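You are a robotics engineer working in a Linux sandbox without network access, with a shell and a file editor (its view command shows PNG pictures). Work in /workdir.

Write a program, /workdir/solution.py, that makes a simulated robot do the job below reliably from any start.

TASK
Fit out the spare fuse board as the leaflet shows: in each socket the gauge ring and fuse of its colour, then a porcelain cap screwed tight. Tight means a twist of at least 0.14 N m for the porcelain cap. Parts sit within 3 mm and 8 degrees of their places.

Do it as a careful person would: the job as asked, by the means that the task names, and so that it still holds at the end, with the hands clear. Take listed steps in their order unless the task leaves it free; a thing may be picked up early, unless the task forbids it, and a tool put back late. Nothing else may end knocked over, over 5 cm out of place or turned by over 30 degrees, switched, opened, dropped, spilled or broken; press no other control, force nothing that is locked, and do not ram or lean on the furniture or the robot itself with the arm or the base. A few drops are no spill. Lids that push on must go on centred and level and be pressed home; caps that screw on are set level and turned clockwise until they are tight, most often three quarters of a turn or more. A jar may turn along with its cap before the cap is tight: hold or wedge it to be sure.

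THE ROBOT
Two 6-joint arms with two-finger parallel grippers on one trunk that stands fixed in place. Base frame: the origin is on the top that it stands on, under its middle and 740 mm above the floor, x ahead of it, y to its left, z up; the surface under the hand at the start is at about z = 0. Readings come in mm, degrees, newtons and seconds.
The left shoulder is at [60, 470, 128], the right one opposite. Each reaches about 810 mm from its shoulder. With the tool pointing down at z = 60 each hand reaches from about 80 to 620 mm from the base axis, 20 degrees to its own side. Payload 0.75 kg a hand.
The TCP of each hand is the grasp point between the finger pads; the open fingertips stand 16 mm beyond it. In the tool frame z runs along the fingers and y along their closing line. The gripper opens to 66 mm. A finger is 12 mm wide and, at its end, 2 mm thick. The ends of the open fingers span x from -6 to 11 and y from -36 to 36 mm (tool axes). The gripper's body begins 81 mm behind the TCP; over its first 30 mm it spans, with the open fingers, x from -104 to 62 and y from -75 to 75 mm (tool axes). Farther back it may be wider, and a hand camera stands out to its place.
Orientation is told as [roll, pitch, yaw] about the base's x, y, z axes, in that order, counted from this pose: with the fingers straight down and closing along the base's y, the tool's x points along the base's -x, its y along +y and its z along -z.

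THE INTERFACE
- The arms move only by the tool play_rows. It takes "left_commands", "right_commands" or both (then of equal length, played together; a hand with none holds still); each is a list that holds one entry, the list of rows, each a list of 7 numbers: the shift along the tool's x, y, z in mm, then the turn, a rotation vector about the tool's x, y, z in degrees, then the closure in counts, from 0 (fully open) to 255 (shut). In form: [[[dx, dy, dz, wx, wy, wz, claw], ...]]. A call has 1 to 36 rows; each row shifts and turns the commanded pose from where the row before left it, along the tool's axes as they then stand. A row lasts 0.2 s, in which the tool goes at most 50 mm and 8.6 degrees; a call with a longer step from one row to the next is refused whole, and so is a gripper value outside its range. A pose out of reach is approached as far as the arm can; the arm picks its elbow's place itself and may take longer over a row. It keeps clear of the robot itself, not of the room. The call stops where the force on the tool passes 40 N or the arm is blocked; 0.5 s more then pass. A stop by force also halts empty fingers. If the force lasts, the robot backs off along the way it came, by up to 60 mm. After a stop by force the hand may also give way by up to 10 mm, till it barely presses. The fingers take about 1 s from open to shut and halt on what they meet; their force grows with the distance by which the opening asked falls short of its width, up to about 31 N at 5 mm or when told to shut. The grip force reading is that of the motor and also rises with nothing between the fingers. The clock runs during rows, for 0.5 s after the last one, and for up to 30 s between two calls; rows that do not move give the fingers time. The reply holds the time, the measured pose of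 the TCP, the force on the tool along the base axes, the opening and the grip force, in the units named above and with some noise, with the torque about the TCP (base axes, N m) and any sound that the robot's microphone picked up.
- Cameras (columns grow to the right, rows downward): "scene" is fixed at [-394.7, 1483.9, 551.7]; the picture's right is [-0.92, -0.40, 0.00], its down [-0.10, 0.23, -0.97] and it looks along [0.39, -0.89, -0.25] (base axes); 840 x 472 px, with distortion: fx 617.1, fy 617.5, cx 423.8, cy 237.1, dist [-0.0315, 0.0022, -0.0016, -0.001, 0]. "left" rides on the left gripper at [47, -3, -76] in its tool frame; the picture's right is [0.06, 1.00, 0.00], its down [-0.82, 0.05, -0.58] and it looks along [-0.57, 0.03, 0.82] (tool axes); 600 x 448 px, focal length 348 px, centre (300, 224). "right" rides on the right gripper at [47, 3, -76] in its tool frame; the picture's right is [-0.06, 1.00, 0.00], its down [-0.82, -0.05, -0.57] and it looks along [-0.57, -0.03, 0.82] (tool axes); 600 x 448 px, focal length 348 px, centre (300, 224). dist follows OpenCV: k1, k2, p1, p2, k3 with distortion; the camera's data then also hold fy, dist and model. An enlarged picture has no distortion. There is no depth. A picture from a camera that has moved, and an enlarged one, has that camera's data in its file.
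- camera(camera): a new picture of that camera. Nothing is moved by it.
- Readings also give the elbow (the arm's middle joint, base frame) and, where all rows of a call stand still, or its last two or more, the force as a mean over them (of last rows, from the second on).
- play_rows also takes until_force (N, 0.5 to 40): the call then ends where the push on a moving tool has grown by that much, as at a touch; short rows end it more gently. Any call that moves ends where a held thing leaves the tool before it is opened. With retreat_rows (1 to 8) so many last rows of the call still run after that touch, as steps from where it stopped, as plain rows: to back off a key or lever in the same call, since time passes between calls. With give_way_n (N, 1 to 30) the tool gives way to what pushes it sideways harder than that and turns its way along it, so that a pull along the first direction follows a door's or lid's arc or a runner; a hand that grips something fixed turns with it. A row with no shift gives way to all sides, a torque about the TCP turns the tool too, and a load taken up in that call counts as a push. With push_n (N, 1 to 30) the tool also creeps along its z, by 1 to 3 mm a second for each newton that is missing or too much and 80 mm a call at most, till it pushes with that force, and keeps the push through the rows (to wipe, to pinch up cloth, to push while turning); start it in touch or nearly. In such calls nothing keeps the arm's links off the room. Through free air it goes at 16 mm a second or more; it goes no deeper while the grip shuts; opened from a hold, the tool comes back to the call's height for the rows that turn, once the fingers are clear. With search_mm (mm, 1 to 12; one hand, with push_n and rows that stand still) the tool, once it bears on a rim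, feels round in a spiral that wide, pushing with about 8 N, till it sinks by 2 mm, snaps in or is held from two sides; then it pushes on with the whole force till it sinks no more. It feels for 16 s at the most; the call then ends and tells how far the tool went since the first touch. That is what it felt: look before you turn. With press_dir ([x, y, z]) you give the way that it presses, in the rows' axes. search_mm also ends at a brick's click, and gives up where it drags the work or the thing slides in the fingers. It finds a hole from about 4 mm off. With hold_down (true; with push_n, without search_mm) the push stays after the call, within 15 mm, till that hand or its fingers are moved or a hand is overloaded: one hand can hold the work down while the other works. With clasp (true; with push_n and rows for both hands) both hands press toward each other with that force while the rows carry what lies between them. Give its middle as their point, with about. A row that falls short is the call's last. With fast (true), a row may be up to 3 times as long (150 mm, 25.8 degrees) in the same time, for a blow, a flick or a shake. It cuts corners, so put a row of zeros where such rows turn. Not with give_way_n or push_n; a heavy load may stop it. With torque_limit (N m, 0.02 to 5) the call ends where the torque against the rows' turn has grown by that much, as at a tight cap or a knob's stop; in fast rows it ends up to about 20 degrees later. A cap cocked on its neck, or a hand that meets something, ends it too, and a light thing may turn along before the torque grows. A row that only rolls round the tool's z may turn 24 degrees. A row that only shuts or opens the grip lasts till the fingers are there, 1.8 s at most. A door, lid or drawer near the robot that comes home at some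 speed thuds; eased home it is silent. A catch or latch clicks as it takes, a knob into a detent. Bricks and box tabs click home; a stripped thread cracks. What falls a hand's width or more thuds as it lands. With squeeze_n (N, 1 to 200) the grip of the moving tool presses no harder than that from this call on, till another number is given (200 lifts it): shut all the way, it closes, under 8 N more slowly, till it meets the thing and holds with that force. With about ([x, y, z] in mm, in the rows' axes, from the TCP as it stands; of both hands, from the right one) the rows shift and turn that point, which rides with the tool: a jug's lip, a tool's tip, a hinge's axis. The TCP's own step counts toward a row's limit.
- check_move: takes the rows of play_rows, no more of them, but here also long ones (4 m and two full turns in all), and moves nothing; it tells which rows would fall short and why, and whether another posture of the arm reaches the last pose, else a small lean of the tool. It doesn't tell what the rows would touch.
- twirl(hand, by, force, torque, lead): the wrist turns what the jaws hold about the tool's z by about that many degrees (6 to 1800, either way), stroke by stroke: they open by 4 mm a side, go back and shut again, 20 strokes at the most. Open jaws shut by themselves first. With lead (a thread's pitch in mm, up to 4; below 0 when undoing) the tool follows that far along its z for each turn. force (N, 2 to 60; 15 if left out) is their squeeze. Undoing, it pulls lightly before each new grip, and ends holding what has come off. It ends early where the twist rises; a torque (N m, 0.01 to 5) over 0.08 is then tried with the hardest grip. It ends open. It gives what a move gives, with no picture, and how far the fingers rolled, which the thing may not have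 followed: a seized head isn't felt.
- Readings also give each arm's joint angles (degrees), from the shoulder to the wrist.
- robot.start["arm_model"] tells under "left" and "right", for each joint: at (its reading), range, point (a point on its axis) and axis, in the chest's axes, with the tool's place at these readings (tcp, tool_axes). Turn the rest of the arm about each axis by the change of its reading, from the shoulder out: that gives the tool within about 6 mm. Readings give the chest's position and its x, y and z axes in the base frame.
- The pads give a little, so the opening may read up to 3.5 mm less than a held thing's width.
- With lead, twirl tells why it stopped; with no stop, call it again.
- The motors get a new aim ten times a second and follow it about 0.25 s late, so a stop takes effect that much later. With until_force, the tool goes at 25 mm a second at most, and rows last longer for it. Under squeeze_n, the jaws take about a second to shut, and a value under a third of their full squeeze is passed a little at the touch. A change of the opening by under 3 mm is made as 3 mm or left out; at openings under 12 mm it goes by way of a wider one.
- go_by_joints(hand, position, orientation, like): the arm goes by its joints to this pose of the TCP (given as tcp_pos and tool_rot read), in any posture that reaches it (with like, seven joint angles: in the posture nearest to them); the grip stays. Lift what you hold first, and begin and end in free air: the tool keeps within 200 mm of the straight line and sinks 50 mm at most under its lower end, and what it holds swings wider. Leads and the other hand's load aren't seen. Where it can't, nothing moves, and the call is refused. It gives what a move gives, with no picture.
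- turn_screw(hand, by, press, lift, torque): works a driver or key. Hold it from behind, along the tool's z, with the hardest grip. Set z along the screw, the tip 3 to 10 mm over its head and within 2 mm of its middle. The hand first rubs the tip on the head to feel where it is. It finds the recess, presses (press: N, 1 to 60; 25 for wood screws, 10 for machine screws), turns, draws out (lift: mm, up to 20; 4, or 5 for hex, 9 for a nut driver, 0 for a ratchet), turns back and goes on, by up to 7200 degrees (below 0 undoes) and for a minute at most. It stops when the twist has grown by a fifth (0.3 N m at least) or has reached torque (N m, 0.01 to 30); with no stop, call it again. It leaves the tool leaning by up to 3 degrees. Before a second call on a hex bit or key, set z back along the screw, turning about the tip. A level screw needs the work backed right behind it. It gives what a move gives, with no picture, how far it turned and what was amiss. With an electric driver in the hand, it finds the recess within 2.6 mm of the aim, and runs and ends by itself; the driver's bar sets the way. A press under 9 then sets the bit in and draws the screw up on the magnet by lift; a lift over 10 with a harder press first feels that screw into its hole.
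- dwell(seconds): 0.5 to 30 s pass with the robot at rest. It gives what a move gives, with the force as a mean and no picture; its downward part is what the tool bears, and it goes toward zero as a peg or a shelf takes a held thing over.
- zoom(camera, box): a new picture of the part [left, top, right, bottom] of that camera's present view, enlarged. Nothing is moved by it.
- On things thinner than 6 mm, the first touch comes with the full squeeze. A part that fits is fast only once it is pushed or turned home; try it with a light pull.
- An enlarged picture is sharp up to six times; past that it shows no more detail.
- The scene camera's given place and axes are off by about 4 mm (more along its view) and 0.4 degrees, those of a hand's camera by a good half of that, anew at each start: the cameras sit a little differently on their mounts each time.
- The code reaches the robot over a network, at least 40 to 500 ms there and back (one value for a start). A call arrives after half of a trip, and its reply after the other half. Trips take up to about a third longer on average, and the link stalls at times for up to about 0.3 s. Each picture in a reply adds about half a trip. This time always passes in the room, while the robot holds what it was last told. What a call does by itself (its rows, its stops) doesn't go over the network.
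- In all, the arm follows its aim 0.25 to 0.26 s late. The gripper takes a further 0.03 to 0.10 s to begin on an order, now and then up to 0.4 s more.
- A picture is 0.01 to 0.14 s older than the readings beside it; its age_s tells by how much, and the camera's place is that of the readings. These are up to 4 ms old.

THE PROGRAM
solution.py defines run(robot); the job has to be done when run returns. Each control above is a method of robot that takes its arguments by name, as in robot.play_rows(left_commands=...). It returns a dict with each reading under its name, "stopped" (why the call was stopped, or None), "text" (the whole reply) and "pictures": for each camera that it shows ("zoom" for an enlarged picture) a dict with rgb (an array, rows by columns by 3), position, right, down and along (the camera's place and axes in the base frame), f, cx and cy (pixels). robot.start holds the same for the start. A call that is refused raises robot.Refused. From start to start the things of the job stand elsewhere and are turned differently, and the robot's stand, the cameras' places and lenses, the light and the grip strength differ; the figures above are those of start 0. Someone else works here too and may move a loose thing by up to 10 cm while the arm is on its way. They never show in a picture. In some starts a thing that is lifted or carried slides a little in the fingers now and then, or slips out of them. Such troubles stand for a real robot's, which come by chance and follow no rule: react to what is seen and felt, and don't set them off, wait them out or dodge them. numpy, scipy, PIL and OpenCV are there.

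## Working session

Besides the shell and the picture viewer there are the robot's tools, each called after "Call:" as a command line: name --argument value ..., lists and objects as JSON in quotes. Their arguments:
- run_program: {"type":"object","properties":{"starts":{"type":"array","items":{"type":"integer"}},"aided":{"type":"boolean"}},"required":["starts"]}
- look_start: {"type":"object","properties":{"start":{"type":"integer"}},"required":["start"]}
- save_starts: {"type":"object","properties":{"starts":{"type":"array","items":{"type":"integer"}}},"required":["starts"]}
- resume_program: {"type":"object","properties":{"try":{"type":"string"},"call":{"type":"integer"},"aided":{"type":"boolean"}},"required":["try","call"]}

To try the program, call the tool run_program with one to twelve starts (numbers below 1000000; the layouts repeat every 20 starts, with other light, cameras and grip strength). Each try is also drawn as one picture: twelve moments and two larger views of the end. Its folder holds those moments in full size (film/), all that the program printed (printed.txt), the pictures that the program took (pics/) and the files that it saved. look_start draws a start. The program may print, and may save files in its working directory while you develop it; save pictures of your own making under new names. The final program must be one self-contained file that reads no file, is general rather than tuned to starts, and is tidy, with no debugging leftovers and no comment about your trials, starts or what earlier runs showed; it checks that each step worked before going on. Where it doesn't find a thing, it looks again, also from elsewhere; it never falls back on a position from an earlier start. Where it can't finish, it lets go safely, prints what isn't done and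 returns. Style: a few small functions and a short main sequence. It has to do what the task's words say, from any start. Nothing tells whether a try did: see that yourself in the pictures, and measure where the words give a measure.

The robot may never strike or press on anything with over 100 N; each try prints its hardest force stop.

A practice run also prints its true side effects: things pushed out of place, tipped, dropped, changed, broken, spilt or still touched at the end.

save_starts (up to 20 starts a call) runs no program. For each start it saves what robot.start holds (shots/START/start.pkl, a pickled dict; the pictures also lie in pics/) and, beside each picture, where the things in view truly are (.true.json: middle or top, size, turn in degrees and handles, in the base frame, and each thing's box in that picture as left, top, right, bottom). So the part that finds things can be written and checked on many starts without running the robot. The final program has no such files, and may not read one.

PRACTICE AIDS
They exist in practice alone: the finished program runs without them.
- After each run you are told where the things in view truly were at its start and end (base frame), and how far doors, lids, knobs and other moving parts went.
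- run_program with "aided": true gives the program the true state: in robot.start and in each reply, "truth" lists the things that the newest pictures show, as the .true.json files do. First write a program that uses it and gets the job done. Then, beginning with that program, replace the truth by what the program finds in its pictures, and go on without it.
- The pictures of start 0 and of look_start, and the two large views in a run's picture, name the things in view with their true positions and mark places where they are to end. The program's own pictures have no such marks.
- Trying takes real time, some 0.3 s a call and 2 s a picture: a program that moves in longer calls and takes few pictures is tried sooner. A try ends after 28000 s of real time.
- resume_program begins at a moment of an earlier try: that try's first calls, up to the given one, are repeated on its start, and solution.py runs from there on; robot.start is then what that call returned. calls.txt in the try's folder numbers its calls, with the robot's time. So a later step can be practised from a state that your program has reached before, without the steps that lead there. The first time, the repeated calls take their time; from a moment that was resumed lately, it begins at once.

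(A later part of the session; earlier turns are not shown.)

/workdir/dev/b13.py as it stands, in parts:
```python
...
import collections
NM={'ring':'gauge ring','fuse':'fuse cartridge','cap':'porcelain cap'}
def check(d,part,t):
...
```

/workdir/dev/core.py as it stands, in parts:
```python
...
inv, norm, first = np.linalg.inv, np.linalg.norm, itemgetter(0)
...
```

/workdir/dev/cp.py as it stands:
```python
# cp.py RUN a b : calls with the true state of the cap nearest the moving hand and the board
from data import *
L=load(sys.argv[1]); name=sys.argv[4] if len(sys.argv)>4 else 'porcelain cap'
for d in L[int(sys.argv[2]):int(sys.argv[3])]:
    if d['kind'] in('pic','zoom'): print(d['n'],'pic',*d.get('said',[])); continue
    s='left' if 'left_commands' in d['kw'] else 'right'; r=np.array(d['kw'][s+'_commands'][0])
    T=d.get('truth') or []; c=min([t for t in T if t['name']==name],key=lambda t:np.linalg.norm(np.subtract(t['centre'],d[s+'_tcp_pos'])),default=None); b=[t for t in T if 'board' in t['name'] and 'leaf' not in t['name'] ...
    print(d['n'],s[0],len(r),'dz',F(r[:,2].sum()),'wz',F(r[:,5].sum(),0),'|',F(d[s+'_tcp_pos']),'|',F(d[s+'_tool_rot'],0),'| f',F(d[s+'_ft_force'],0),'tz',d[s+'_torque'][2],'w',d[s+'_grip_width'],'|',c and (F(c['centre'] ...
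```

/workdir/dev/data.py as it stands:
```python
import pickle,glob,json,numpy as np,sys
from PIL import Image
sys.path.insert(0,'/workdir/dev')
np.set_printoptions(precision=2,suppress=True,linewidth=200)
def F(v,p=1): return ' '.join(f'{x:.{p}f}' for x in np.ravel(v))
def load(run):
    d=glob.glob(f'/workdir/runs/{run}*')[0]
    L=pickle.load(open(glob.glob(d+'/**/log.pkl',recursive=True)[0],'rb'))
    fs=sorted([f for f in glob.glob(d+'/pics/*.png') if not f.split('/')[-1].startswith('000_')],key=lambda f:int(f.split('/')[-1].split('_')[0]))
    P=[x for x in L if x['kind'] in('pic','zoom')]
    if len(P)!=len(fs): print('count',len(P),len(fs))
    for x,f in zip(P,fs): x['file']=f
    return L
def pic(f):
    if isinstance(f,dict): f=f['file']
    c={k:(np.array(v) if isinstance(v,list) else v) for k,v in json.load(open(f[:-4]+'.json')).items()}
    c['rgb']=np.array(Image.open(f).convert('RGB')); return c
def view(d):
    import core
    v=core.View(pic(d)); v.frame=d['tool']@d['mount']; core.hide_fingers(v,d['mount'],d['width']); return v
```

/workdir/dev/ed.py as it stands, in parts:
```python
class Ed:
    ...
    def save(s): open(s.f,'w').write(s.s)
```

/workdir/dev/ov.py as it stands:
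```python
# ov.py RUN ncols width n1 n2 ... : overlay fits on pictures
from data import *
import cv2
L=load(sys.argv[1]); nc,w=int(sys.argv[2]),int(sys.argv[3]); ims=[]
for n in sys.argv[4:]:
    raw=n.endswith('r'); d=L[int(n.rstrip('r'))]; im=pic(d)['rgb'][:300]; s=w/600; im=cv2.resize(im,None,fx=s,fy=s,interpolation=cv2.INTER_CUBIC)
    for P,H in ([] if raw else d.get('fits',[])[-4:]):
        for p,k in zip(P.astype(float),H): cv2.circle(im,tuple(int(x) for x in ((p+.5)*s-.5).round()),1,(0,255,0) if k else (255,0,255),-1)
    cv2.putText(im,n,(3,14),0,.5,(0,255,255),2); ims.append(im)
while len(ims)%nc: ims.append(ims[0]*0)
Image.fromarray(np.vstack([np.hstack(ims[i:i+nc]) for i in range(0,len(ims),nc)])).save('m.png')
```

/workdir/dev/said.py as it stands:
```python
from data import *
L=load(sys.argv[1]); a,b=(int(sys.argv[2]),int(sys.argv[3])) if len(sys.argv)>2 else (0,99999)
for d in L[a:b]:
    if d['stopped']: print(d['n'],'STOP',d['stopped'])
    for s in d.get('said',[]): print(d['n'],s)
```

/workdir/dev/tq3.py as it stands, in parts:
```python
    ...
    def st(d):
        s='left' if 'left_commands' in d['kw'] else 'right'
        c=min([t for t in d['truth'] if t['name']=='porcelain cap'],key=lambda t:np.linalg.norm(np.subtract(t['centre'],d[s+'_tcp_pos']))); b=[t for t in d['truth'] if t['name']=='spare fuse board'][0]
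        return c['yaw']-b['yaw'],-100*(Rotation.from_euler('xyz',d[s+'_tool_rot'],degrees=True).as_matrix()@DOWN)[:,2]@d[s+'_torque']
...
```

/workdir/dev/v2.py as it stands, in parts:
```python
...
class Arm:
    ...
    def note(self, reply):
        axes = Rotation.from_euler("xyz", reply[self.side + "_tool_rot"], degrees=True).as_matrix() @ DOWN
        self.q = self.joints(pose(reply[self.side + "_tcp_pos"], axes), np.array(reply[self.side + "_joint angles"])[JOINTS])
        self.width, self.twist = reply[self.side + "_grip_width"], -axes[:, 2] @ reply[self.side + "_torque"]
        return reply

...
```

```bash
cd /workdir/dev; python3 said.py 027_start35085 19 44; python3 said.py 027_start35085 229 259; python3 cp.py 027_start35085 478 580 | cut -c1-200
```

```text
19 fingers 78 1.2 -0.4 -1.3
19 board 407 0.83 d 1.4 -0.2 2.7 r 0.0 -0.1 0.2
19 cal 8 2.6 1.5 0.6 0.2 -2.3 -1.1 -1.3 | 1.3 0.3 -0.1 -2.8 -0.5 2.1
19 ===== ring 0 0
21 spot 305.4 252.3 13.0 tilt 0 1.54
23 spot 305.5 252.8 12.8 tilt 0 1.64
25 moving 0.8
30 descend 4 0.3 0.1 -0.7 0.0
31 gripped 24.0 2.5 0.0 22.4
33 held 24.0 85 0.88 d 0.6 -0.1 0.8 r -0.1 -0.1 0.0 [85, 85, 68, 66]
33 board 114 0.90 d 1.9 0.1 -0.7 r -0.1 0.2 -0.0
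39 descend 6 0.2 0.1 -2.1 0.0
43 board 121 0.86 d 0.2 -0.1 -0.1 r -0.0 0.3 0.0
43 seat 0.81 0.0
43 ===== ring 1 0
229 board 201 0.84 d -0.1 0.1 0.1 r 0.1 0.2 0.0
229 seat 0.66 -4.0
229 ===== fuse 0 0
231 spot 466.9 299.5 33.6 tilt 0 1.19
234 spot 465.4 300.3 34.2 tilt 1 1.46
236 moving 0.8
243 descend 6 0.1 -0.4 -0.2 0.0
244 gripped 19.9 2.6 0.0 43.9
246 held 19.8 84 0.80 d 0.2 -0.2 2.4 r -0.2 -1.4 -0.0 [84, 84, 49, 49]
246 board 118 0.85 d 2.1 -2.0 1.4 r -0.0 0.3 -0.1
254 descend 8 -1.6 -0.8 0.6 1.1
258 board 133 0.87 d 0.0 -0.3 0.6 r -0.0 0.3 -0.0
258 seat 0.75 4.0
258 ===== fuse 1 0
478 pic moving 1.5
479 pic held 32.4 99 0.94 d 0.4 -0.1 0.1 r 0.3 0.4 -0.0 [99, 99, 56, 44]
480 r 1 dz 4.7 wz 0 | 224.3 -2.2 45.9 | 2 -1 108 | f 1 2 4 tz 0.03 w 32.4 | 225 -1 29 y5 t1 | 403 -55 -85 
481 r 1 dz 2.3 wz -0 | 224.0 -2.9 44.0 | 2 -1 108 | f 0 2 3 tz 0.06 w 32.4 | 225 -2 27 y5 t1 | 403 -55 -85 
482 r 1 dz -0.0 wz -0 | 223.6 -3.3 41.7 | 2 -1 108 | f -2 -6 1 tz 0.06 w 32.4 | 225 -2 25 y5 t1 | 403 -55 -85 
483 r 1 dz 0.0 wz -0 | 222.8 -3.1 40.2 | 2 -1 108 | f -4 -12 0 tz 0.03 w 32.4 | 224 -2 23 y5 t1 | 403 -55 -85 
484 r 1 dz 3.5 wz 0 | 222.9 -1.8 39.3 | 2 -1 108 | f -1 -3 3 tz 0.09 w 32.4 | 224 -1 22 y5 t0 | 403 -55 -85 
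485 r 1 dz 3.5 wz 0 | 223.2 -1.2 36.3 | 2 -1 108 | f -1 -5 5 tz 0.01 w 32.4 | 224 0 19 y5 t0 | 403 -55 -85 
486 r 1 dz 1.9 wz 0 | 223.2 -1.1 36.3 | 2 -1 108 | f 1 0 9 tz 0.03 w 32.4 | 224 0 19 y5 t0 | 403 -55 -85 
487 r 1 dz 1.9 wz 0 | 223.2 -1.1 36.2 | 2 -1 108 | f 3 5 12 tz 0.07 w 32.4 | 224 0 19 y5 t0 | 403 -55 -85 
488 r 1 dz 1.8 wz 0 | 223.3 -1.0 36.2 | 2 -1 108 | f 2 4 14 tz 0.05 w 32.4 | 224 0 19 y5 t0 | 403 -55 -85 
489 r 1 dz 1.8 wz 0 | 223.3 -1.0 36.1 | 2 -1 108 | f 0 2 16 tz 0.05 w 32.4 | 225 0 19 y5 t0 | 403 -55 -85 
490 r 1 dz 1.7 wz 0 | 223.3 -1.0 36.1 | 2 -1 108 | f 1 0 19 tz 0.04 w 32.4 | 225 0 19 y5 t0 | 403 -55 -85  descend 11 -0.3 0.8 0.7 8.8
491 r 1 dz -8.7 wz 0 | 223.3 -1.2 36.1 | 2 -1 108 | f -3 -9 2 tz 0.05 w 32.4 | 224 0 19 y5 t0 | 403 -55 -85 
492 r 2 dz 0.0 wz 0 | 222.1 -2.0 34.6 | 2 -1 108 | f -2 -5 1 tz 0.03 w 49.4 | 224 0 19 y5 t0 | 403 -55 -85 
493 r 9 dz -49.5 wz -0 | 221.9 -2.8 67.6 | 3 -0 108 | f 0 0 -6 tz 0.0 w 49.4 | 224 0 19 y5 t0 | 403 -55 -85 
494 r 30 dz -136.4 wz 112 | 245.4 -340.2 207.2 | 2 2 -3 | f 7 5 3 tz -0.01 w 66.0 | 228 -387 24 y-96 t0 | 403 -55 -85 
495 l 24 dz 117.3 wz 71 | 225.8 0.7 102.8 | -2 0 -72 | f 1 -2 4 tz -0.01 w 65.8 | 224 0 19 y5 t0 | 403 -55 -85 
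496 pic moving 1.1
497 pic spot 222.7 -0.1 23.0 tilt 0 1.68
498 l 5 dz 30.8 wz -1 | 225.0 -0.2 73.0 | -3 0 -71 | f 1 -0 4 tz -0.01 w 49.8 | 224 0 19 y5 t0 | 403 -55 -85 
499 pic moving 0.8
500 pic
501 l 1 dz 12.0 wz 0 | 224.7 0.2 61.5 | -3 0 -71 | f 1 -2 4 tz 0.0 w 49.8 | 224 0 19 y5 t0 | 403 -55 -85 
502 l 1 dz 12.0 wz 0 | 225.1 -0.9 49.4 | -3 0 -71 | f 0 -2 4 tz -0.03 w 49.8 | 224 0 19 y5 t0 | 403 -55 -85 
503 l 1 dz 7.9 wz -0 | 224.9 -0.4 41.0 | -2 1 -71 | f 1 -3 3 tz 0.02 w 49.8 | 224 0 19 y5 t0 | 403 -55 -85 
504 l 1 dz 3.8 wz 0 | 225.3 -0.6 36.7 | -2 0 -71 | f 1 -2 4 tz -0.04 w 49.8 | 224 0 19 y5 t0 | 403 -55 -85 
505 l 1 dz 2.0 wz -0 | 224.9 -0.2 35.3 | -2 0 -71 | f 1 -2 4 tz -0.02 w 49.8 | 224 0 19 y5 t0 | 403 -55 -85 
506 l 1 dz 2.0 wz 0 | 225.3 -0.4 33.0 | -2 1 -71 | f 1 -3 4 tz -0.02 w 49.8 | 224 0 19 y5 t0 | 403 -55 -85  descend 6 0.1 0.0 -0.5 0.0
507 l 2 dz 0.0 wz 0 | 225.0 -0.3 31.5 | -2 1 -70 | f 3 -8 9 tz 0.01 w 32.4 | 225 0 19 y5 t0 | 403 -55 -85  gripped 32.4 2.3 0.0 30.6
508 l 32 dz -96.4 wz -71 | 405.8 72.7 119.6 | -2 3 -1 | f 2 -1 4 tz -0.06 w 32.4 | 405 71 107 y76 t0 | 403 -55 -85 
509 pic held 32.4 91 0.87 d -0.4 0.1 0.8 r 0.1 0.9 0.0 [91, 91, 60, 40] board 116 0.89 d 0.6 1.4 1.1 r 0.0 0.2 -0.0
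510 l 1 dz 5.0 wz -0 | 406.9 73.2 114.2 | -1 3 -0 | f 1 -2 4 tz -0.05 w 32.4 | 406 71 101 y76 t0 | 403 -55 -85 
511 l 1 dz -0.0 wz -0 | 407.0 73.5 113.1 | -1 3 -0 | f -1 0 3 tz -0.04 w 32.4 | 406 71 100 y76 t0 | 403 -55 -85 
512 l 1 dz -0.0 wz -0 | 407.7 74.0 112.8 | -1 3 -0 | f -3 2 2 tz 0.0 w 32.4 | 407 72 100 y76 t0 | 403 -55 -85 
513 l 1 dz 2.0 wz -0 | 408.3 74.1 110.7 | -1 3 -0 | f -3 4 1 tz 0.04 w 32.4 | 407 72 98 y76 t0 | 403 -55 -85 
514 l 1 dz 2.0 wz -0 | 408.5 74.3 109.7 | -1 3 -0 | f -1 0 3 tz 0.02 w 32.4 | 407 73 97 y76 t0 | 403 -55 -85 
515 l 1 dz 2.0 wz -0 | 409.0 74.2 107.2 | -1 2 -0 | f 2 -2 4 tz 0.0 w 32.4 | 408 72 94 y76 t0 | 403 -55 -85 
516 l 1 dz 3.5 wz -0 | 409.2 73.8 106.1 | -1 2 -0 | f 4 -5 12 tz -0.01 w 32.4 | 408 72 93 y76 t0 | 403 -55 -85 
517 l 1 dz 3.5 wz -0 | 409.6 73.0 104.3 | -2 2 -0 | f 9 -10 12 tz -0.03 w 32.4 | 408 71 92 y76 t6 | 403 -55 -85 
518 l 1 dz 3.5 wz -0 | 410.0 73.2 102.8 | -2 2 -0 | f 8 -9 13 tz -0.01 w 32.4 | 409 71 91 y76 t9 | 403 -55 -85 
519 l 1 dz 3.5 wz -0 | 409.8 74.2 95.6 | -1 2 -0 | f 3 -5 8 tz 0.03 w 32.4 | 408 72 84 y76 t12 | 403 -55 -85 
520 l 1 dz 3.5 wz -0 | 410.7 74.1 94.1 | -2 2 -0 | f 9 -9 12 tz 0.01 w 32.4 | 409 72 82 y76 t11 | 403 -55 -85 
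521 l 1 dz 3.5 wz -0 | 410.8 75.6 88.3 | -1 2 0 | f 4 -4 6 tz 0.02 w 32.4 | 409 74 76 y76 t12 | 403 -55 -85 
522 l 1 dz 3.5 wz -0 | 411.4 75.0 85.6 | -1 2 0 | f 3 -4 8 tz 0.01 w 32.4 | 410 73 74 y76 t12 | 403 -55 -85 
523 l 1 dz 3.5 wz -0 | 411.5 74.9 85.5 | -2 2 0 | f 6 -7 14 tz 0.01 w 32.4 | 410 73 74 y76 t11 | 403 -55 -85 
524 l 1 dz 3.5 wz -0 | 412.2 74.3 85.5 | -2 2 0 | f 5 -5 16 tz 0.0 w 32.4 | 411 72 73 y76 t11 | 403 -55 -85 
525 l 1 dz 3.5 wz -0 | 412.5 73.9 85.4 | -2 2 0 | f 5 -4 18 tz 0.01 w 32.4 | 411 72 73 y76 t11 | 403 -55 -85  descend 16 4.6 -0.8 3.0 10.1
526 l 1 dz -10.1 wz -0 | 411.5 74.8 85.5 | -2 2 -0 | f -4 4 5 tz 0.02 w 32.4 | 410 73 73 y76 t11 | 403 -55 -85 
527 l 28 dz -14.0 wz 199 | 400.1 74.7 85.8 | 2 -2 161 | f -2 -0 -2 tz 0.05 w 32.4 | 404 72 74 y-124 t11 | 403 -55 -85  stroke 199 -6.8 -0.8 2.1
528 l 2 dz 0.0 wz -0 | 402.8 76.3 85.7 | 2 -2 161 | f 4 -4 -1 tz -0.03 w 46.4 | 340 78 43 y-76 t180 | 403 -55 -85 
529 l 36 dz -4.8 wz -246 | 410.0 77.3 86.1 | 0 3 46 | f 13 -13 -0 tz 0.0 w 46.4 | 340 78 43 y-76 t180 | 403 -55 -85 
530 l 8 dz 0.2 wz -54 | 409.1 77.8 85.8 | 2 1 101 | f 12 -14 -0 tz 0.0 w 46.4 | 340 78 43 y-76 t180 | 403 -55 -85 
531 l 2 dz 0.0 wz 0 | 409.2 78.0 86.6 | 2 1 101 | f 4 -4 -3 tz -0.01 w 0.0 | 340 78 43 y-76 t180 | 403 -55 -85  MISHAP cap for the green socket the thre ===== cap 0 1
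532 l 2 dz 0.0 wz 0 | 409.2 77.9 87.1 | 2 1 101 | f 5 -4 -2 tz 0.01 w 49.5 | 340 78 43 y-76 t180 | 403 -55 -85 
533 l 7 dz -39.1 wz 0 | 408.2 79.0 121.9 | 2 1 101 | f 1 -0 -7 tz -0.01 w 49.5 | 340 78 43 y-76 t180 | 403 -55 -85 
534 l 25 dz -76.1 wz 103 | 362.2 40.2 215.6 | -6 4 -2 | f -10 12 -8 tz 0.05 w 65.5 | 340 78 43 y-76 t180 | 403 -55 -85 
535 pic board 289 0.87 d -1.2 -0.7 1.0 r 0.1 0.2 -0.2
536 l 10 dz 71.5 wz -1 | 395.7 73.8 130.3 | -2 2 -1 | f 13 -15 3 tz 0.02 w 65.5 | 340 78 43 y-76 t180 | 403 -55 -85 
537 pic board 139 0.92 d 0.8 0.1 -1.0 r -0.1 0.2 0.2 seat 0.17 -5.0
538 l 7 dz 14.9 wz 30 | 405.2 71.9 125.6 | -2 1 -31 | f -12 14 -4 tz 0.01 w 65.5 | 340 78 43 y-76 t180 | 403 -55 -85 
539 pic board 123 0.96 d 0.1 0.1 -0.1 r -0.1 0.3 0.0 seat 0.15 -5.0
540 l 12 dz -115.4 wz -29 | 357.4 73.5 230.8 | -2 2 -2 | f 1 -2 -6 tz -0.02 w 65.5 | 340 78 43 y-76 t180 | 403 -55 -85 
541 pic
542 l 9 dz 4.9 wz -0 | 344.1 141.3 228.5 | -2 2 -2 | f 10 -12 5 tz 0.01 w 65.5 | 340 78 43 y-76 t180 | 403 -55 -85 
543 pic spot 339.7 74.0 23.7 tilt 177 1.40
544 l 17 dz 135.4 wz 54 | 343.4 74.3 106.8 | -2 0 -55 | f 1 -2 4 tz -0.06 w 65.5 | 340 78 43 y-76 t180 | 403 -55 -85 
545 pic moving 0.9
546 pic spot 342.7 65.9 23.8 tilt 164 0.95 stand_up -1.0 False
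547 l 5 dz 33.1 wz -1 | 345.2 67.9 74.0 | -2 0 -55 | f 2 -2 4 tz -0.03 w 51.6 | 340 78 43 y-76 t180 | 403 -55 -85 
548 pic MISHAP cap for the green socket it is not where it was ===== cap 0 2
549 l 2 dz -0.0 wz -0 | 345.0 68.0 73.1 | -2 0 -55 | f 0 0 4 tz -0.09 w 51.6 | 340 78 43 y-76 t180 | 403 -55 -85 
550 l 9 dz -51.2 wz 0 | 343.7 67.5 107.7 | -3 1 -55 | f -1 1 -6 tz -0.02 w 51.6 | 340 78 43 y-76 t180 | 403 -55 -85 
551 l 17 dz -96.1 wz -53 | 361.8 37.7 217.7 | -6 4 -2 | f -13 16 -9 tz 0.04 w 65.6 | 340 78 43 y-76 t180 | 403 -55 -85 
552 pic board 308 0.91 d -1.5 -0.3 1.1 r 0.1 0.1 -0.2
553 l 10 dz 73.0 wz -1 | 394.4 73.6 128.7 | -2 2 -1 | f 13 -15 3 tz 0.01 w 65.6 | 340 78 43 y-76 t180 | 403 -55 -85 
554 pic board 140 0.92 d 0.9 0.3 -0.8 r -0.1 0.2 0.1 seat 0.15 -5.0
555 l 7 dz 13.5 wz 30 | 407.4 72.6 125.8 | -2 1 -31 | f -13 13 -4 tz 0.04 w 65.6 | 340 78 43 y-76 t180 | 403 -55 -85 
556 pic board 122 0.95 d 0.3 -0.0 -0.4 r -0.2 0.3 0.0 seat 0.16 -5.0
557 l 13 dz -107.6 wz -30 | 294.7 70.5 227.9 | -1 2 -1 | f 7 -8 -0 tz 0.03 w 65.6 | 340 78 43 y-76 t180 | 403 -55 -85 
558 pic spot 342.5 78.6 20.8 tilt 177 1.13
559 l 13 dz 134.6 wz -2 | 344.5 78.5 105.4 | -2 2 0 | f 1 -2 5 tz -0.02 w 65.6 | 340 78 43 y-76 t180 | 403 -55 -85 
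560 pic spot 351.1 78.8 18.7 tilt 163 1.01 stand_up -1.0 False
561 l 5 dz 35.8 wz -0 | 353.3 79.4 69.1 | -2 2 1 | f 0 -2 4 tz 0.02 w 49.3 | 340 78 43 y-76 t180 | 403 -55 -85 
562 pic
563 l 1 dz 11.9 wz -0 | 356.6 82.0 57.4 | -1 2 1 | f 1 -2 5 tz 0.04 w 49.3 | 340 78 43 y-76 t180 | 403 -55 -85 
564 l 1 dz 11.1 wz 0 | 357.1 82.8 46.5 | -1 2 1 | f 2 -2 3 tz 0.04 w 49.3 | 340 78 43 y-76 t180 | 403 -55 -85 
565 l 1 dz 5.6 wz 0 | 358.0 81.9 40.4 | -1 2 1 | f 0 -1 6 tz -0.01 w 49.3 | 340 78 43 y-76 t180 | 403 -55 -85 
566 l 1 dz 2.6 wz -0 | 358.1 81.8 40.4 | -1 2 1 | f -1 2 9 tz -0.05 w 49.1 | 340 78 43 y-76 t180 | 403 -55 -85 
567 l 1 dz 2.6 wz -0 | 358.6 80.9 40.3 | -2 2 0 | f 3 -4 13 tz -0.14 w 48.7 | 340 78 43 y-76 t180 | 403 -55 -85 
568 l 1 dz -0.0 wz -0 | 358.6 80.9 40.2 | -2 2 0 | f 4 -4 14 tz -0.14 w 48.8 | 340 78 43 y-76 t180 | 403 -55 -85 
569 l 1 dz 0.0 wz -0 | 358.6 81.1 40.1 | -2 2 0 | f 4 -6 13 tz -0.12 w 49.0 | 340 78 43 y-76 t180 | 403 -55 -85 
570 l 1 dz 0.0 wz -0 | 358.5 81.1 40.1 | -2 2 0 | f 1 -0 11 tz -0.07 w 49.1 | 340 78 43 y-76 t180 | 403 -55 -85 
571 l 1 dz 2.4 wz -0 | 358.4 81.4 40.1 | -2 2 1 | f -5 5 11 tz -0.05 w 49.5 | 340 78 43 y-76 t180 | 403 -55 -85 
572 l 1 dz 2.4 wz -0 | 358.4 81.4 40.1 | -2 2 1 | f 3 -2 14 tz -0.08 w 49.4 | 340 78 43 y-76 t180 | 403 -55 -85  descend 10 0.9 -0.8 4.8 9.3
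573 l 1 dz -9.3 wz -0 | 357.2 83.1 40.3 | -2 2 2 | f -0 1 6 tz 0.03 w 49.7 | 340 78 43 y-76 t180 | 403 -55 -85 
574 l 2 dz 0.0 wz -0 | 354.7 81.6 40.4 | -1 2 1 | f 4 -3 6 tz 0.05 w 0.0 | 301 89 17 y-79 t90 | 403 -55 -85  gripped 0.0 11.5 0.0 -4.9 MISHAP cap for the green socket it is no ===== cap 0 3
575 l 2 dz 0.0 wz -0 | 357.8 87.7 40.7 | -1 2 1 | f -1 3 6 tz -0.11 w 49.7 | 301 89 17 y-79 t90 | 403 -55 -85 
576 l 9 dz -52.8 wz 0 | 357.1 89.9 74.1 | -0 3 1 | f 0 -1 -7 tz 0.02 w 49.9 | 301 89 17 y-79 t90 | 403 -55 -85 
577 l 12 dz -127.6 wz 2 | 363.5 37.8 219.4 | -6 4 -1 | f -12 17 -9 tz 0.08 w 65.9 | 301 89 17 y-79 t90 | 403 -55 -85 
578 pic board 321 0.93 d -1.5 -0.3 1.2 r 0.1 0.2 -0.2
579 l 11 dz 73.9 wz -0 | 394.6 72.4 130.5 | -2 2 -1 | f 12 -14 3 tz 0.01 w 65.9 | 301 89 17 y-79 t90 | 403 -55 -85 
```

```bash
cd /workdir/dev; python3 cp.py 027_start35085 245 258 "fuse cartridge" | cut -c1-170; echo; python3 cp.py 027_start35085 508 530 "fuse cartridge" | cut -d'|' -f1,5 ; python3 cp.py 027_start35085 574 700 "fuse cartridge" | cut -d'|' -f1,5 | awk '{k=$(NF-4)" "$(NF-3)" "$(NF-2); if(k!=p && $2!="pic")print; if($2!="pic")p=k}' | head -20; python3 ov.py 027_start35085 3 500 258r 509 537r 546r 560r 562r
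```

```text
245 l 34 dz -45.9 wz 0 | 410.0 76.1 105.8 | -1 2 -0 | f 1 -1 4 tz 0.04 w 19.8 | 408 74 87 y-94 t2 | 403 -55 -85 
246 pic held 19.8 84 0.80 d 0.2 -0.2 2.4 r -0.2 -1.4 -0.0 [84, 84, 49, 49] board 118 0.85 d 2.1 -2.0 1.4 r -0.0 0.3 -0.1
247 l 1 dz 10.0 wz 0 | 407.8 74.9 97.0 | -1 2 -0 | f 2 -1 4 tz -0.03 w 19.8 | 406 73 78 y-95 t2 | 403 -55 -85 
248 l 1 dz 5.8 wz 0 | 408.4 74.5 90.8 | -1 2 -0 | f 1 -2 4 tz -0.05 w 19.8 | 406 73 72 y-95 t2 | 403 -55 -85 
249 l 1 dz 2.7 wz -0 | 408.2 74.2 88.3 | -1 2 -0 | f 2 -1 4 tz -0.08 w 19.8 | 406 72 69 y-95 t2 | 403 -55 -85 
250 l 1 dz 2.0 wz -0 | 406.5 73.0 85.3 | -2 2 -0 | f 2 -2 4 tz -0.01 w 19.8 | 404 71 66 y-95 t1 | 403 -55 -85 
251 l 1 dz 3.5 wz 0 | 406.9 73.2 82.0 | -2 2 -0 | f 2 -1 3 tz -0.03 w 19.8 | 405 71 63 y-95 t2 | 403 -55 -85 
252 l 1 dz 3.5 wz 0 | 406.6 73.4 77.6 | -2 2 -0 | f 2 -3 4 tz -0.01 w 19.8 | 404 71 59 y-95 t1 | 403 -55 -85 
253 l 1 dz 3.5 wz 0 | 406.5 73.8 74.3 | -2 2 -0 | f 3 -3 4 tz 0.0 w 19.8 | 404 72 55 y-95 t1 | 403 -55 -85 
254 l 1 dz 2.1 wz 0 | 406.6 73.7 73.8 | -2 2 -0 | f -0 -1 2 tz -0.05 w 19.8 | 404 72 55 y-95 t1 | 403 -55 -85  descend 8 -1.6 -0.8 0.6 1.1
255 l 2 dz 0.0 wz 0 | 406.5 74.0 71.0 | -1 2 -0 | f -6 8 -0 tz -0.01 w 36.8 | 405 72 53 y-95 t0 | 403 -55 -85 
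256 l 9 dz -50.0 wz 0 | 405.7 74.4 102.9 | -1 3 -0 | f 1 -2 -7 tz -0.01 w 36.8 | 405 72 53 y-95 t0 | 403 -55 -85 
257 l 2 dz -2.3 wz 1 | 412.4 74.5 120.5 | -2 2 -1 | f -12 13 -4 tz 0.04 w 65.8 | 405 72 53 y-95 t0 | 403 -55 -85 

508 l 32 dz -96.4 wz -71 | 405 72 53 y-95 t0 
509 pic held 32.4 91 0.87 d -0.4 0.1 0.8 r 0.1 0.9 0.0 [91, 91, 60, 40] board 116 0.89 d 0.6 1.4 1.1 r 0.0 0.2 -0.0
510 l 1 dz 5.0 wz -0 | 405 72 53 y-95 t0 
511 l 1 dz -0.0 wz -0 | 405 72 53 y-95 t0 
512 l 1 dz -0.0 wz -0 | 405 72 53 y-95 t0 
513 l 1 dz 2.0 wz -0 | 405 72 53 y-95 t0 
514 l 1 dz 2.0 wz -0 | 405 72 53 y-95 t0 
515 l 1 dz 2.0 wz -0 | 405 72 53 y-95 t0 
516 l 1 dz 3.5 wz -0 | 405 72 53 y-95 t0 
517 l 1 dz 3.5 wz -0 | 404 71 53 y-95 t3 
518 l 1 dz 3.5 wz -0 | 404 71 54 y-95 t4 
519 l 1 dz 3.5 wz -0 | 405 73 53 y-96 t1 
520 l 1 dz 3.5 wz -0 | 405 72 53 y-97 t2 
521 l 1 dz 3.5 wz -0 | 406 73 54 y-104 t4 
522 l 1 dz 3.5 wz -0 | 407 73 54 y-104 t5 
523 l 1 dz 3.5 wz -0 | 407 73 54 y-104 t6 
524 l 1 dz 3.5 wz -0 | 407 73 54 y-104 t7 
525 l 1 dz 3.5 wz -0 | 408 72 54 y-104 t7 
526 l 1 dz -10.1 wz -0 | 407 73 54 y-104 t5 
527 l 28 dz -14.0 wz 199 | 406 71 54 y56 t5 
528 l 2 dz 0.0 wz -0 | 340 78 53 y104 t177 
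529 l 36 dz -4.8 wz -246 | 411 9 53 y-148 t0 
574 l 2 dz 0.0 wz -0 | 287 86 16 y101 t90 
577 l 12 dz -127.6 wz 2 | 411 9 53 y-148 t0 
583 l 13 dz -109.2 wz -30 | 287 86 16 y101 t90 awk: cmd. line:1: (FILENAME=- FNR=15) fatal: attempt to access field -2
```

View /workdir/dev/m.png

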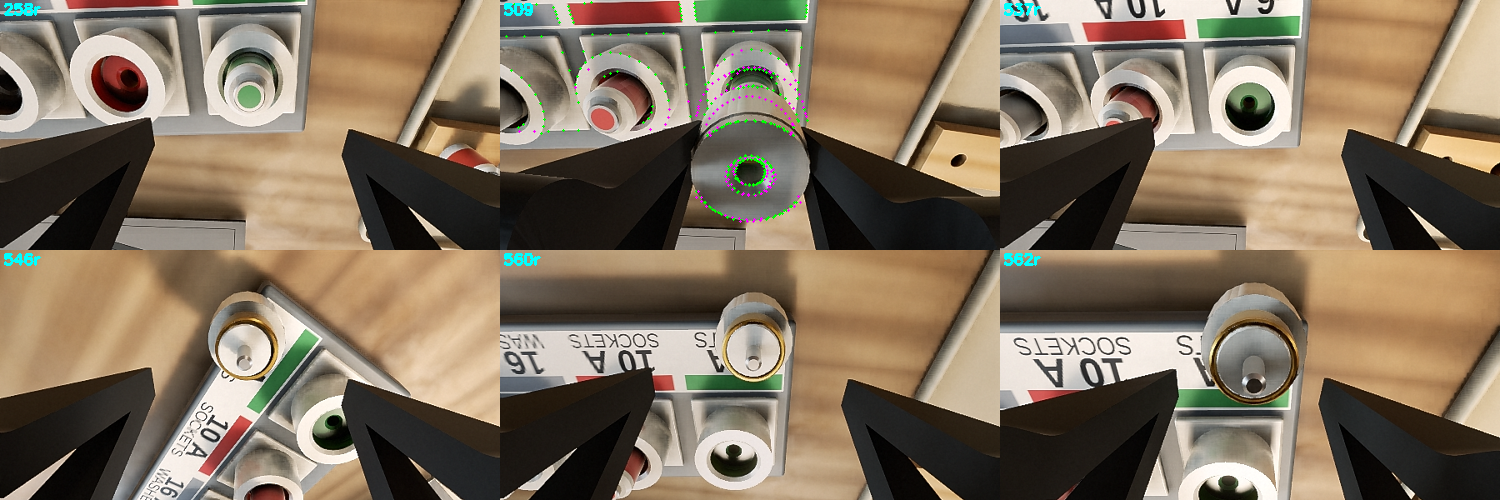

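```bash
cd /workdir/dev
cat > c4.py <<'E'
from data import *
from multiprocessing import Pool
def job(r):
    try: L=pickle.load(open(glob.glob(r+'/**/log.pkl',recursive=True)[0],'rb'))
    except Exception: return []
    out=[];kind=None
    for d in L:
        for s in d.get('said',[]):
            if s.startswith('====='): kind=s.split()[1:]
        S=d.get('said',[])
        if kind and kind[0]=='cap' and any(s.startswith('held') for s in S) and any(s.startswith('board') for s in S):
            n=d['n']; seq=[]
            for e in L[n+1:]:
                if 'err' not in e: break
                seq.append(e)
            if not seq or not seq[0].get('truth'): continue
            s='left' if 'left_commands' in seq[0]['kw'] else 'right'
            def near(e,name): return min([t for t in e['truth'] if t['name']==name],key=lambda t:np.linalg.norm(np.subtract(t['centre'][:2],e[s+'_tcp_pos'][:2])),default=None)
            C=[near(e,'porcelain cap') for e in seq]
            # socket: where that cap ends up
            fin=[t for e in L[n:] for t in e.get('truth') or [] if t['name']=='porcelain cap' and abs(t['centre'][2]-66)<2.5 and np.linalg.norm(np.subtract(t['centre'][:2],C[-1]['centre'][:2]))<15]
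            if not fin: continue
            so=np.array(fin[0]['centre'][:2]); k=min(range(len(C)),key=lambda i:abs(C[i]['centre'][2]-95))
            fu=near(seq[0],'fuse cartridge')
            out.append((r.split('/')[-1],n,kind[1],s[0],*(np.array(C[k]['centre'][:2])-so),*seq[k]['err'][:2],C[0]['tilt'],max(c['tilt'] for c in C),C[-1]['tilt'],C[-1]['centre'][2],seq[-1]['err'][2],*(np.array(fu['centre'][:2])-so if fu else (9,9)),fu['tilt'] if fu else 9))
    return out
with Pool(4) as p: R=sum(p.map(job,sorted(glob.glob('../runs/02[0127]_*')+glob.glob('../runs/019_*') if len(sys.argv)<2 else glob.glob(f'../runs/{sys.argv[1]}_*'))),[])
A=np.array([r[4:] for r in R],float); print(len(R)); print('cols: true dx dy | believed dx dy | tilt0 max end | zend errz | fuse dx dy tilt')
for s in 'lr':
    m=np.array([r[3]==s for r in R]); print(s,m.sum(),'mean',F(A[m].mean(0)),'sd',F(A[m].std(0)),'aim err mean',F((A[m,:2]-A[m,2:4]).mean(0)),'sd',F((A[m,:2]-A[m,2:4]).std(0)))
print(np.bincount(A[:,5].round().astype(int)),np.bincount(A[:,6].round().astype(int)))
for r in R:
    if r[9]>=6: print(*r[:4],F(r[4:]))
E
python3 c4.py; python3 -c "
from data import *
L=load('027_start35085')
print([t for t in L[510]['truth'] if 'cap' in t['name']][:1])
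for d in L[510:526]: print(d['n'],F(d['err']),end=' | ')"
```

```text
192
cols: true dx dy | believed dx dy | tilt0 max end | zend errz | fuse dx dy tilt
l 102 mean 0.5 0.0 0.1 0.1 0.4 1.5 0.2 71.1 1.5 0.3 -1.2 0.0 sd 1.2 0.7 0.5 0.6 0.5 1.6 1.2 0.4 0.6 1.4 6.2 0.0 aim err mean 0.5 -0.1 sd 1.1 0.5
r 90 mean 0.2 0.4 -0.2 0.1 0.6 1.1 0.0 71.0 1.6 0.3 -0.2 0.0 sd 1.0 0.8 0.6 0.6 0.5 1.0 0.0 0.0 0.7 1.0 0.7 0.0 aim err mean 0.4 0.3 sd 0.9 0.6
[ 38 110  22   9   8   3   1   0   0   0   0   0   1] [189   0   1   0   0   1   0   0   0   0   0   1]
019_start5 616 1 l 0.0 0.0 0.2 -0.7 1.0 6.0 5.0 72.0 1.6 1.0 -1.0 0.0
027_start35085 509 0 l 2.0 0.0 0.8 -0.0 0.0 12.0 11.0 73.0 3.0 -1.0 0.0 0.0
[{'name': 'porcelain cap', 'centre': [228.0, -387.0, 24.0], 'size': [34.0, 34.0, 38.0], 'yaw': -96.0, 'tilt': 0, 'foot_top_z': [5.0, 43.0]}]
510 -1.3 -1.1 31.7 | 511 -1.2 -0.8 30.6 | 512 -0.5 -0.3 30.3 | 513 0.1 -0.1 28.2 | 514 0.3 0.1 27.3 | 515 0.8 -0.0 24.7 | 516 1.1 -0.5 23.7 | 517 1.5 -1.4 21.8 | 518 2.0 -1.3 20.3 | 519 1.6 -0.1 13.2 | 520 2.6 -0.3 11.7 | 521 2.7 1.3 5.9 | 522 3.2 0.7 3.2 | 523 3.4 0.5 3.1 | 524 4.3 -0.3 3.1 | 525 4.6 -0.8 3.0 | 
```

```bash
cd /workdir/dev; for s in 32021 36107 11450 39178 33042 15614 34063; do echo "== $s"; python3 said.py 027_start$s | grep -B2 -E "MISHAP" | cut -c1-150; done
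```

```text
== 32021
489 board 113 0.86 d 0.5 1.2 0.4 r -0.0 0.1 -0.0
506 STOP stopped in row 1 (left hand): the force on the tool passed its limit at 40 N (the readings are from after the stop); the commanded pose is no
506 MISHAP cap for the green socket the arm stopped short
--
860 gripped 32.5 3.9 0.0 31.1
861 STOP stopped in row 7 (right hand): the held thing left the tool; the commanded pose is now the measured one
861 MISHAP cap for the grey socket it slipped out of the fingers
== 36107
690 stroke 210 -0.7 1.8 -0.8
694 moving 1.5
695 MISHAP cap for the blue socket it is not where it was
--
724 STOP stopped in row 20 (left hand): the torque grew by the amount asked; the commanded pose is now the measured one
735 tight 0 0 0.00 0.04 0.09 0.09 0.10 0.14 0.11 0.09 0.11 0.06 0.12 0.16
735 MISHAP cap for the blue socket it is not tight
--
798 spot 279.2 -269.2 29.2 tilt 0 1.15
800 spot 280.8 -270.5 30.9 tilt 0 0.92
802 MISHAP cap for the grey socket it is not where it was
--
828 spot 280.7 -271.4 32.1 tilt 0 1.14
830 moving 0.7
831 MISHAP cap for the grey socket it is not where it was
== 11450
245 held 19.9 98 0.83 d -0.2 0.1 -0.2 r -0.4 -0.2 0.0 [98, 99, 71, 50]
245 board 37 0.79 d -1.9 -2.0 -1.9 r 0.2 0.2 -0.3
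245 MISHAP fuse for the yellow socket the board is not where it was
== 39178
300 descend 8 0.8 -1.4 1.9 8.9
306 moving 1.0
307 MISHAP fuse for the yellow socket it did not stay as it was put
== 33042
348 moving 0.8
349 spot 220.4 -1.5 23.5 tilt 0 1.59
351 MISHAP cap for the green socket it is not where it was
--
396 gripped 32.9 23.8 0.0 26.9
397 STOP stopped in row 8 (right hand): the held thing left the tool; the commanded pose is now the measured one
397 MISHAP cap for the green socket it slipped out of the fingers
== 15614
416 moving 1.0
417 spot 304.5 -280.6 29.3 tilt 0 1.64
419 MISHAP cap for the red socket it is not where it was
== 34063
335 moving 1.0
336 spot 290.6 -337.1 31.4 tilt 0 1.56
338 MISHAP cap for the green socket it is not where it was
```

```bash
cd /workdir/dev; python3 cp.py 027_start32021 499 512 | cut -c1-175; echo; python3 cp.py 027_start36107 688 726 | cut -c1-175 | grep -v " l 1 dz"; python3 cp.py 027_start36107 734 736 | cut -c1-175;  python3 said.py 027_start36107 736 790 | grep -E "tight|stroke|STOP" | cut -c1-100; python3 ov.py 027_start36107 4 400 695 800 802 831; cp m.png m1.png;  python3 ov.py 027_start11450 2 400 245; cp m.png m2.png; python3 ov.py 027_start39178 2 400 307r; python3 -c "
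from PIL import Image; import numpy as np
a,b,c=[np.array(Image.open(f)) for f in ('m1.png','m2.png','m.png')]; Image.fromarray(np.vstack([a,np.hstack([b,c])])).save('m.png')"
```

```text
499 l 1 dz 2.0 wz 0 | 397.3 70.7 113.0 | -1 -0 -2 | f 2 -3 4 tz -0.02 w 32.2 | 397 73 96 y76 t2 | 408 -52 -78 
500 l 1 dz 3.5 wz -0 | 397.4 70.5 109.8 | -1 -0 -2 | f 0 -2 4 tz 0.02 w 32.2 | 397 73 93 y76 t2 | 408 -52 -78 
501 l 1 dz 3.5 wz -0 | 397.2 70.3 107.5 | -1 -0 -2 | f 0 -2 5 tz 0.0 w 32.2 | 397 73 91 y76 t2 | 408 -52 -78 
502 l 1 dz 3.5 wz -0 | 397.2 70.4 103.5 | -1 -0 -2 | f 1 -2 4 tz -0.01 w 32.2 | 397 73 87 y76 t2 | 408 -52 -78 
503 l 1 dz 3.5 wz -0 | 397.2 70.3 99.1 | -1 -0 -2 | f 1 -2 4 tz -0.03 w 32.2 | 397 73 83 y76 t2 | 408 -52 -78 
504 l 1 dz 3.5 wz -0 | 397.5 70.2 95.9 | -1 -0 -2 | f 1 -3 4 tz 0.03 w 32.2 | 397 73 79 y76 t2 | 408 -52 -78 
505 l 1 dz 3.5 wz -0 | 397.0 70.7 91.3 | -1 -0 -2 | f 2 -2 4 tz -0.01 w 32.2 | 397 73 75 y76 t2 | 408 -52 -78 
506 l 1 dz 3.5 wz -0 | 397.2 71.5 89.7 | -1 0 -2 | f -3 4 -2 tz -0.02 w 32.2 | 397 74 72 y76 t4 | 408 -52 -78 stopped in row 1 (left hand):  MISHAP cap for the green socket th
507 l 36 dz 34.4 wz 111 | 203.5 56.7 59.7 | 2 -3 -114 | f 0 -1 4 tz 0.0 w 32.2 | 207 61 41 y-36 t2 | 408 -52 -78 
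508 l 1 dz 3.1 wz -0 | 203.4 57.0 55.7 | 2 -3 -114 | f -0 -1 3 tz 0.01 w 32.2 | 207 61 37 y-36 t2 | 408 -52 -78 
509 pic held 32.2 97 0.91 d -0.4 0.1 -0.7 r 0.4 1.6 -0.0 [97, 97, 58, 97]
510 l 1 dz 6.8 wz -0 | 203.9 55.9 49.9 | 2 -3 -114 | f 1 -2 4 tz -0.03 w 32.2 | 207 60 32 y-36 t2 | 408 -52 -78 
511 l 1 dz 4.1 wz -0 | 203.7 55.5 44.5 | 2 -3 -114 | f 1 -2 4 tz -0.05 w 32.2 | 207 60 26 y-36 t2 | 408 -52 -78 

688 pic moving 1.7
689 pic regrip 2.2 0.5 30.4
690 r 20 dz -12.4 wz 141 | 406.8 -10.2 84.2 | 1 -1 -14 | f 16 24 3 tz 0.06 w 33.5 | 404 -6 69 y166 t0 | 390 57 -90  stroke 210 -0.7 1.8 -0.8
691 r 2 dz 0.0 wz -0 | 406.4 -10.5 80.5 | 1 -1 -15 | f 11 15 2 tz 0.02 w 45.6 | 404 -6 69 y166 t0 | 390 57 -90 
692 r 20 dz -3.7 wz -141 | 405.3 -8.3 86.5 | -2 -0 125 | f 18 24 2 tz -0.01 w 45.6 | 404 -6 69 y166 t0 | 390 57 -90 
693 r 2 dz 0.0 wz 0 | 403.6 -8.2 86.5 | -2 -0 125 | f 17 22 2 tz 0.0 w 32.9 | 404 -6 69 y166 t0 | 390 57 -90 
694 pic moving 1.5
695 pic MISHAP cap for the blue socket it is not where it was ===== cap 3 1
696 r 2 dz 0.0 wz 0 | 403.3 -8.5 89.4 | -2 -0 125 | f -12 -16 -4 tz 0.01 w 50.0 | 404 -6 69 y166 t0 | 390 57 -90 
697 r 8 dz -40.0 wz -0 | 403.6 -9.6 125.9 | -4 -1 125 | f 17 23 3 tz -0.02 w 50.0 | 404 -6 69 y166 t0 | 390 57 -90 
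698 r 29 dz -81.6 wz 125 | 248.0 -346.7 204.5 | 0 0 0 | f 5 3 2 tz 0.01 w 66.0 | 280 -276 24 y-158 t0 | 390 57 -90 
699 l 16 dz -3.4 wz -0 | 352.5 143.9 219.0 | -2 5 -2 | f -9 9 -5 tz -0.02 w 65.6 | 403 120 63 y4 t0 | 390 57 -90 
700 pic board 216 0.83 d -0.8 -1.5 1.8 r 0.1 0.3 -0.5
701 l 14 dz 98.0 wz 0 | 392.5 -7.3 128.5 | -6 -2 -2 | f -11 16 -4 tz -0.02 w 65.6 | 404 -6 69 y166 t0 | 390 57 -90 
702 pic board 132 0.74 d 0.3 -3.1 -1.6 r 0.1 0.1 -0.1 seat 0.74 6.0
703 l 7 dz -15.3 wz 30 | 401.3 -10.9 130.2 | -5 -7 -31 | f -1 2 -6 tz 0.06 w 65.6 | 404 -6 69 y166 t0 | 390 57 -90 
704 pic moving 0.7
705 pic board 86 0.74 d 0.5 -0.3 0.4 r 0.1 0.3 0.0 seat 0.76 6.0
706 l 7 dz 5.1 wz -30 | 401.5 -10.8 140.0 | -4 -10 -2 | f 0 -1 2 tz -0.05 w 50.2 | 404 -6 69 y166 t0 | 390 57 -90 
707 pic
713 l 2 dz 0.0 wz 0 | 399.8 -10.6 85.6 | -3 -10 -2 | f 11 -18 1 tz -0.01 w 32.5 | 404 -6 69 y165 t0 | 390 57 -90  gripped 32.5 4.4 0.0 31.2
714 l 16 dz 28.9 wz 118 | 401.8 -11.0 84.9 | 0 -12 -122 | f -12 15 10 tz 0.06 w 32.5 | 404 -6 68 y46 t0 | 390 57 -90  stroke 119 -0.7 -0.5 0.2
715 l 2 dz 0.0 wz 0 | 401.6 -10.6 74.4 | -0 -12 -122 | f 1 -2 4 tz -0.06 w 46.4 | 404 -6 68 y46 t0 | 390 57 -90 
716 l 20 dz -3.7 wz -130 | 401.3 -9.5 75.6 | -4 -1 8 | f -13 17 -4 tz -0.03 w 46.4 | 404 -6 68 y46 t0 | 390 57 -90 
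717 l 2 dz 0.0 wz 0 | 401.2 -10.8 75.6 | -4 -0 9 | f 9 -14 7 tz -0.01 w 33.4 | 404 -6 68 y45 t0 | 390 57 -90 
718 pic regrip 0.5 0.4 22.3
719 l 20 dz -1.9 wz 131 | 400.4 -11.6 74.1 | 3 -3 -121 | f 13 -17 8 tz 0.04 w 33.3 | 404 -6 67 y-84 t0 | 390 57 -90  stroke 249 0.3 -1.1 -0.5
720 l 2 dz 0.0 wz 0 | 400.3 -10.5 72.6 | 3 -3 -121 | f -3 4 -2 tz 0.09 w 46.3 | 404 -6 67 y-84 t0 | 390 57 -90 
721 l 20 dz 1.8 wz -131 | 400.8 -9.5 75.1 | -4 -0 8 | f -7 9 0 tz -0.02 w 46.3 | 404 -6 67 y-84 t0 | 390 57 -90 
722 l 2 dz 0.0 wz 0 | 400.6 -10.7 75.1 | -4 -0 9 | f 4 -6 5 tz 0.01 w 33.3 | 404 -6 67 y-86 t0 | 390 57 -90 
723 pic regrip -0.1 0.4 21.8
724 l 20 dz 18.3 wz 131 | 400.1 -12.3 72.3 | 2 -3 -115 | f -7 10 -3 tz -0.03 w 32.7 | 404 -6 66 y143 t0 | 390 57 -90 stopped in row 20 (left hand):
734 l 1 dz -0.0 wz 2 | 399.7 -12.1 72.2 | 3 -3 -129 | f -12 16 -6 tz 0.12 w 32.7 | 404 -6 65 y130 t0 | 390 57 -90 
735 l 1 dz -0.0 wz 1 | 399.6 -12.1 72.2 | 3 -3 -130 | f -12 16 -6 tz 0.16 w 32.7 | 404 -6 65 y128 t0 | 390 57 -90  tight 0 0 0.00 0.04 0.09 0.09 0.10 0.14  MISHAP cap for the 
753 stroke 16 -0.0 0.3 1.9
759 stroke 156 -0.5 3.3 -0.9
765 STOP stopped in row 10 (right hand): the torque grew by the amount asked; the commanded pose is 
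776 tight 0 0 0.00 -0.09 0.16 0.28 0.24 0.21 0.24 0.21 0.09 0.15 0.09 0.09
```

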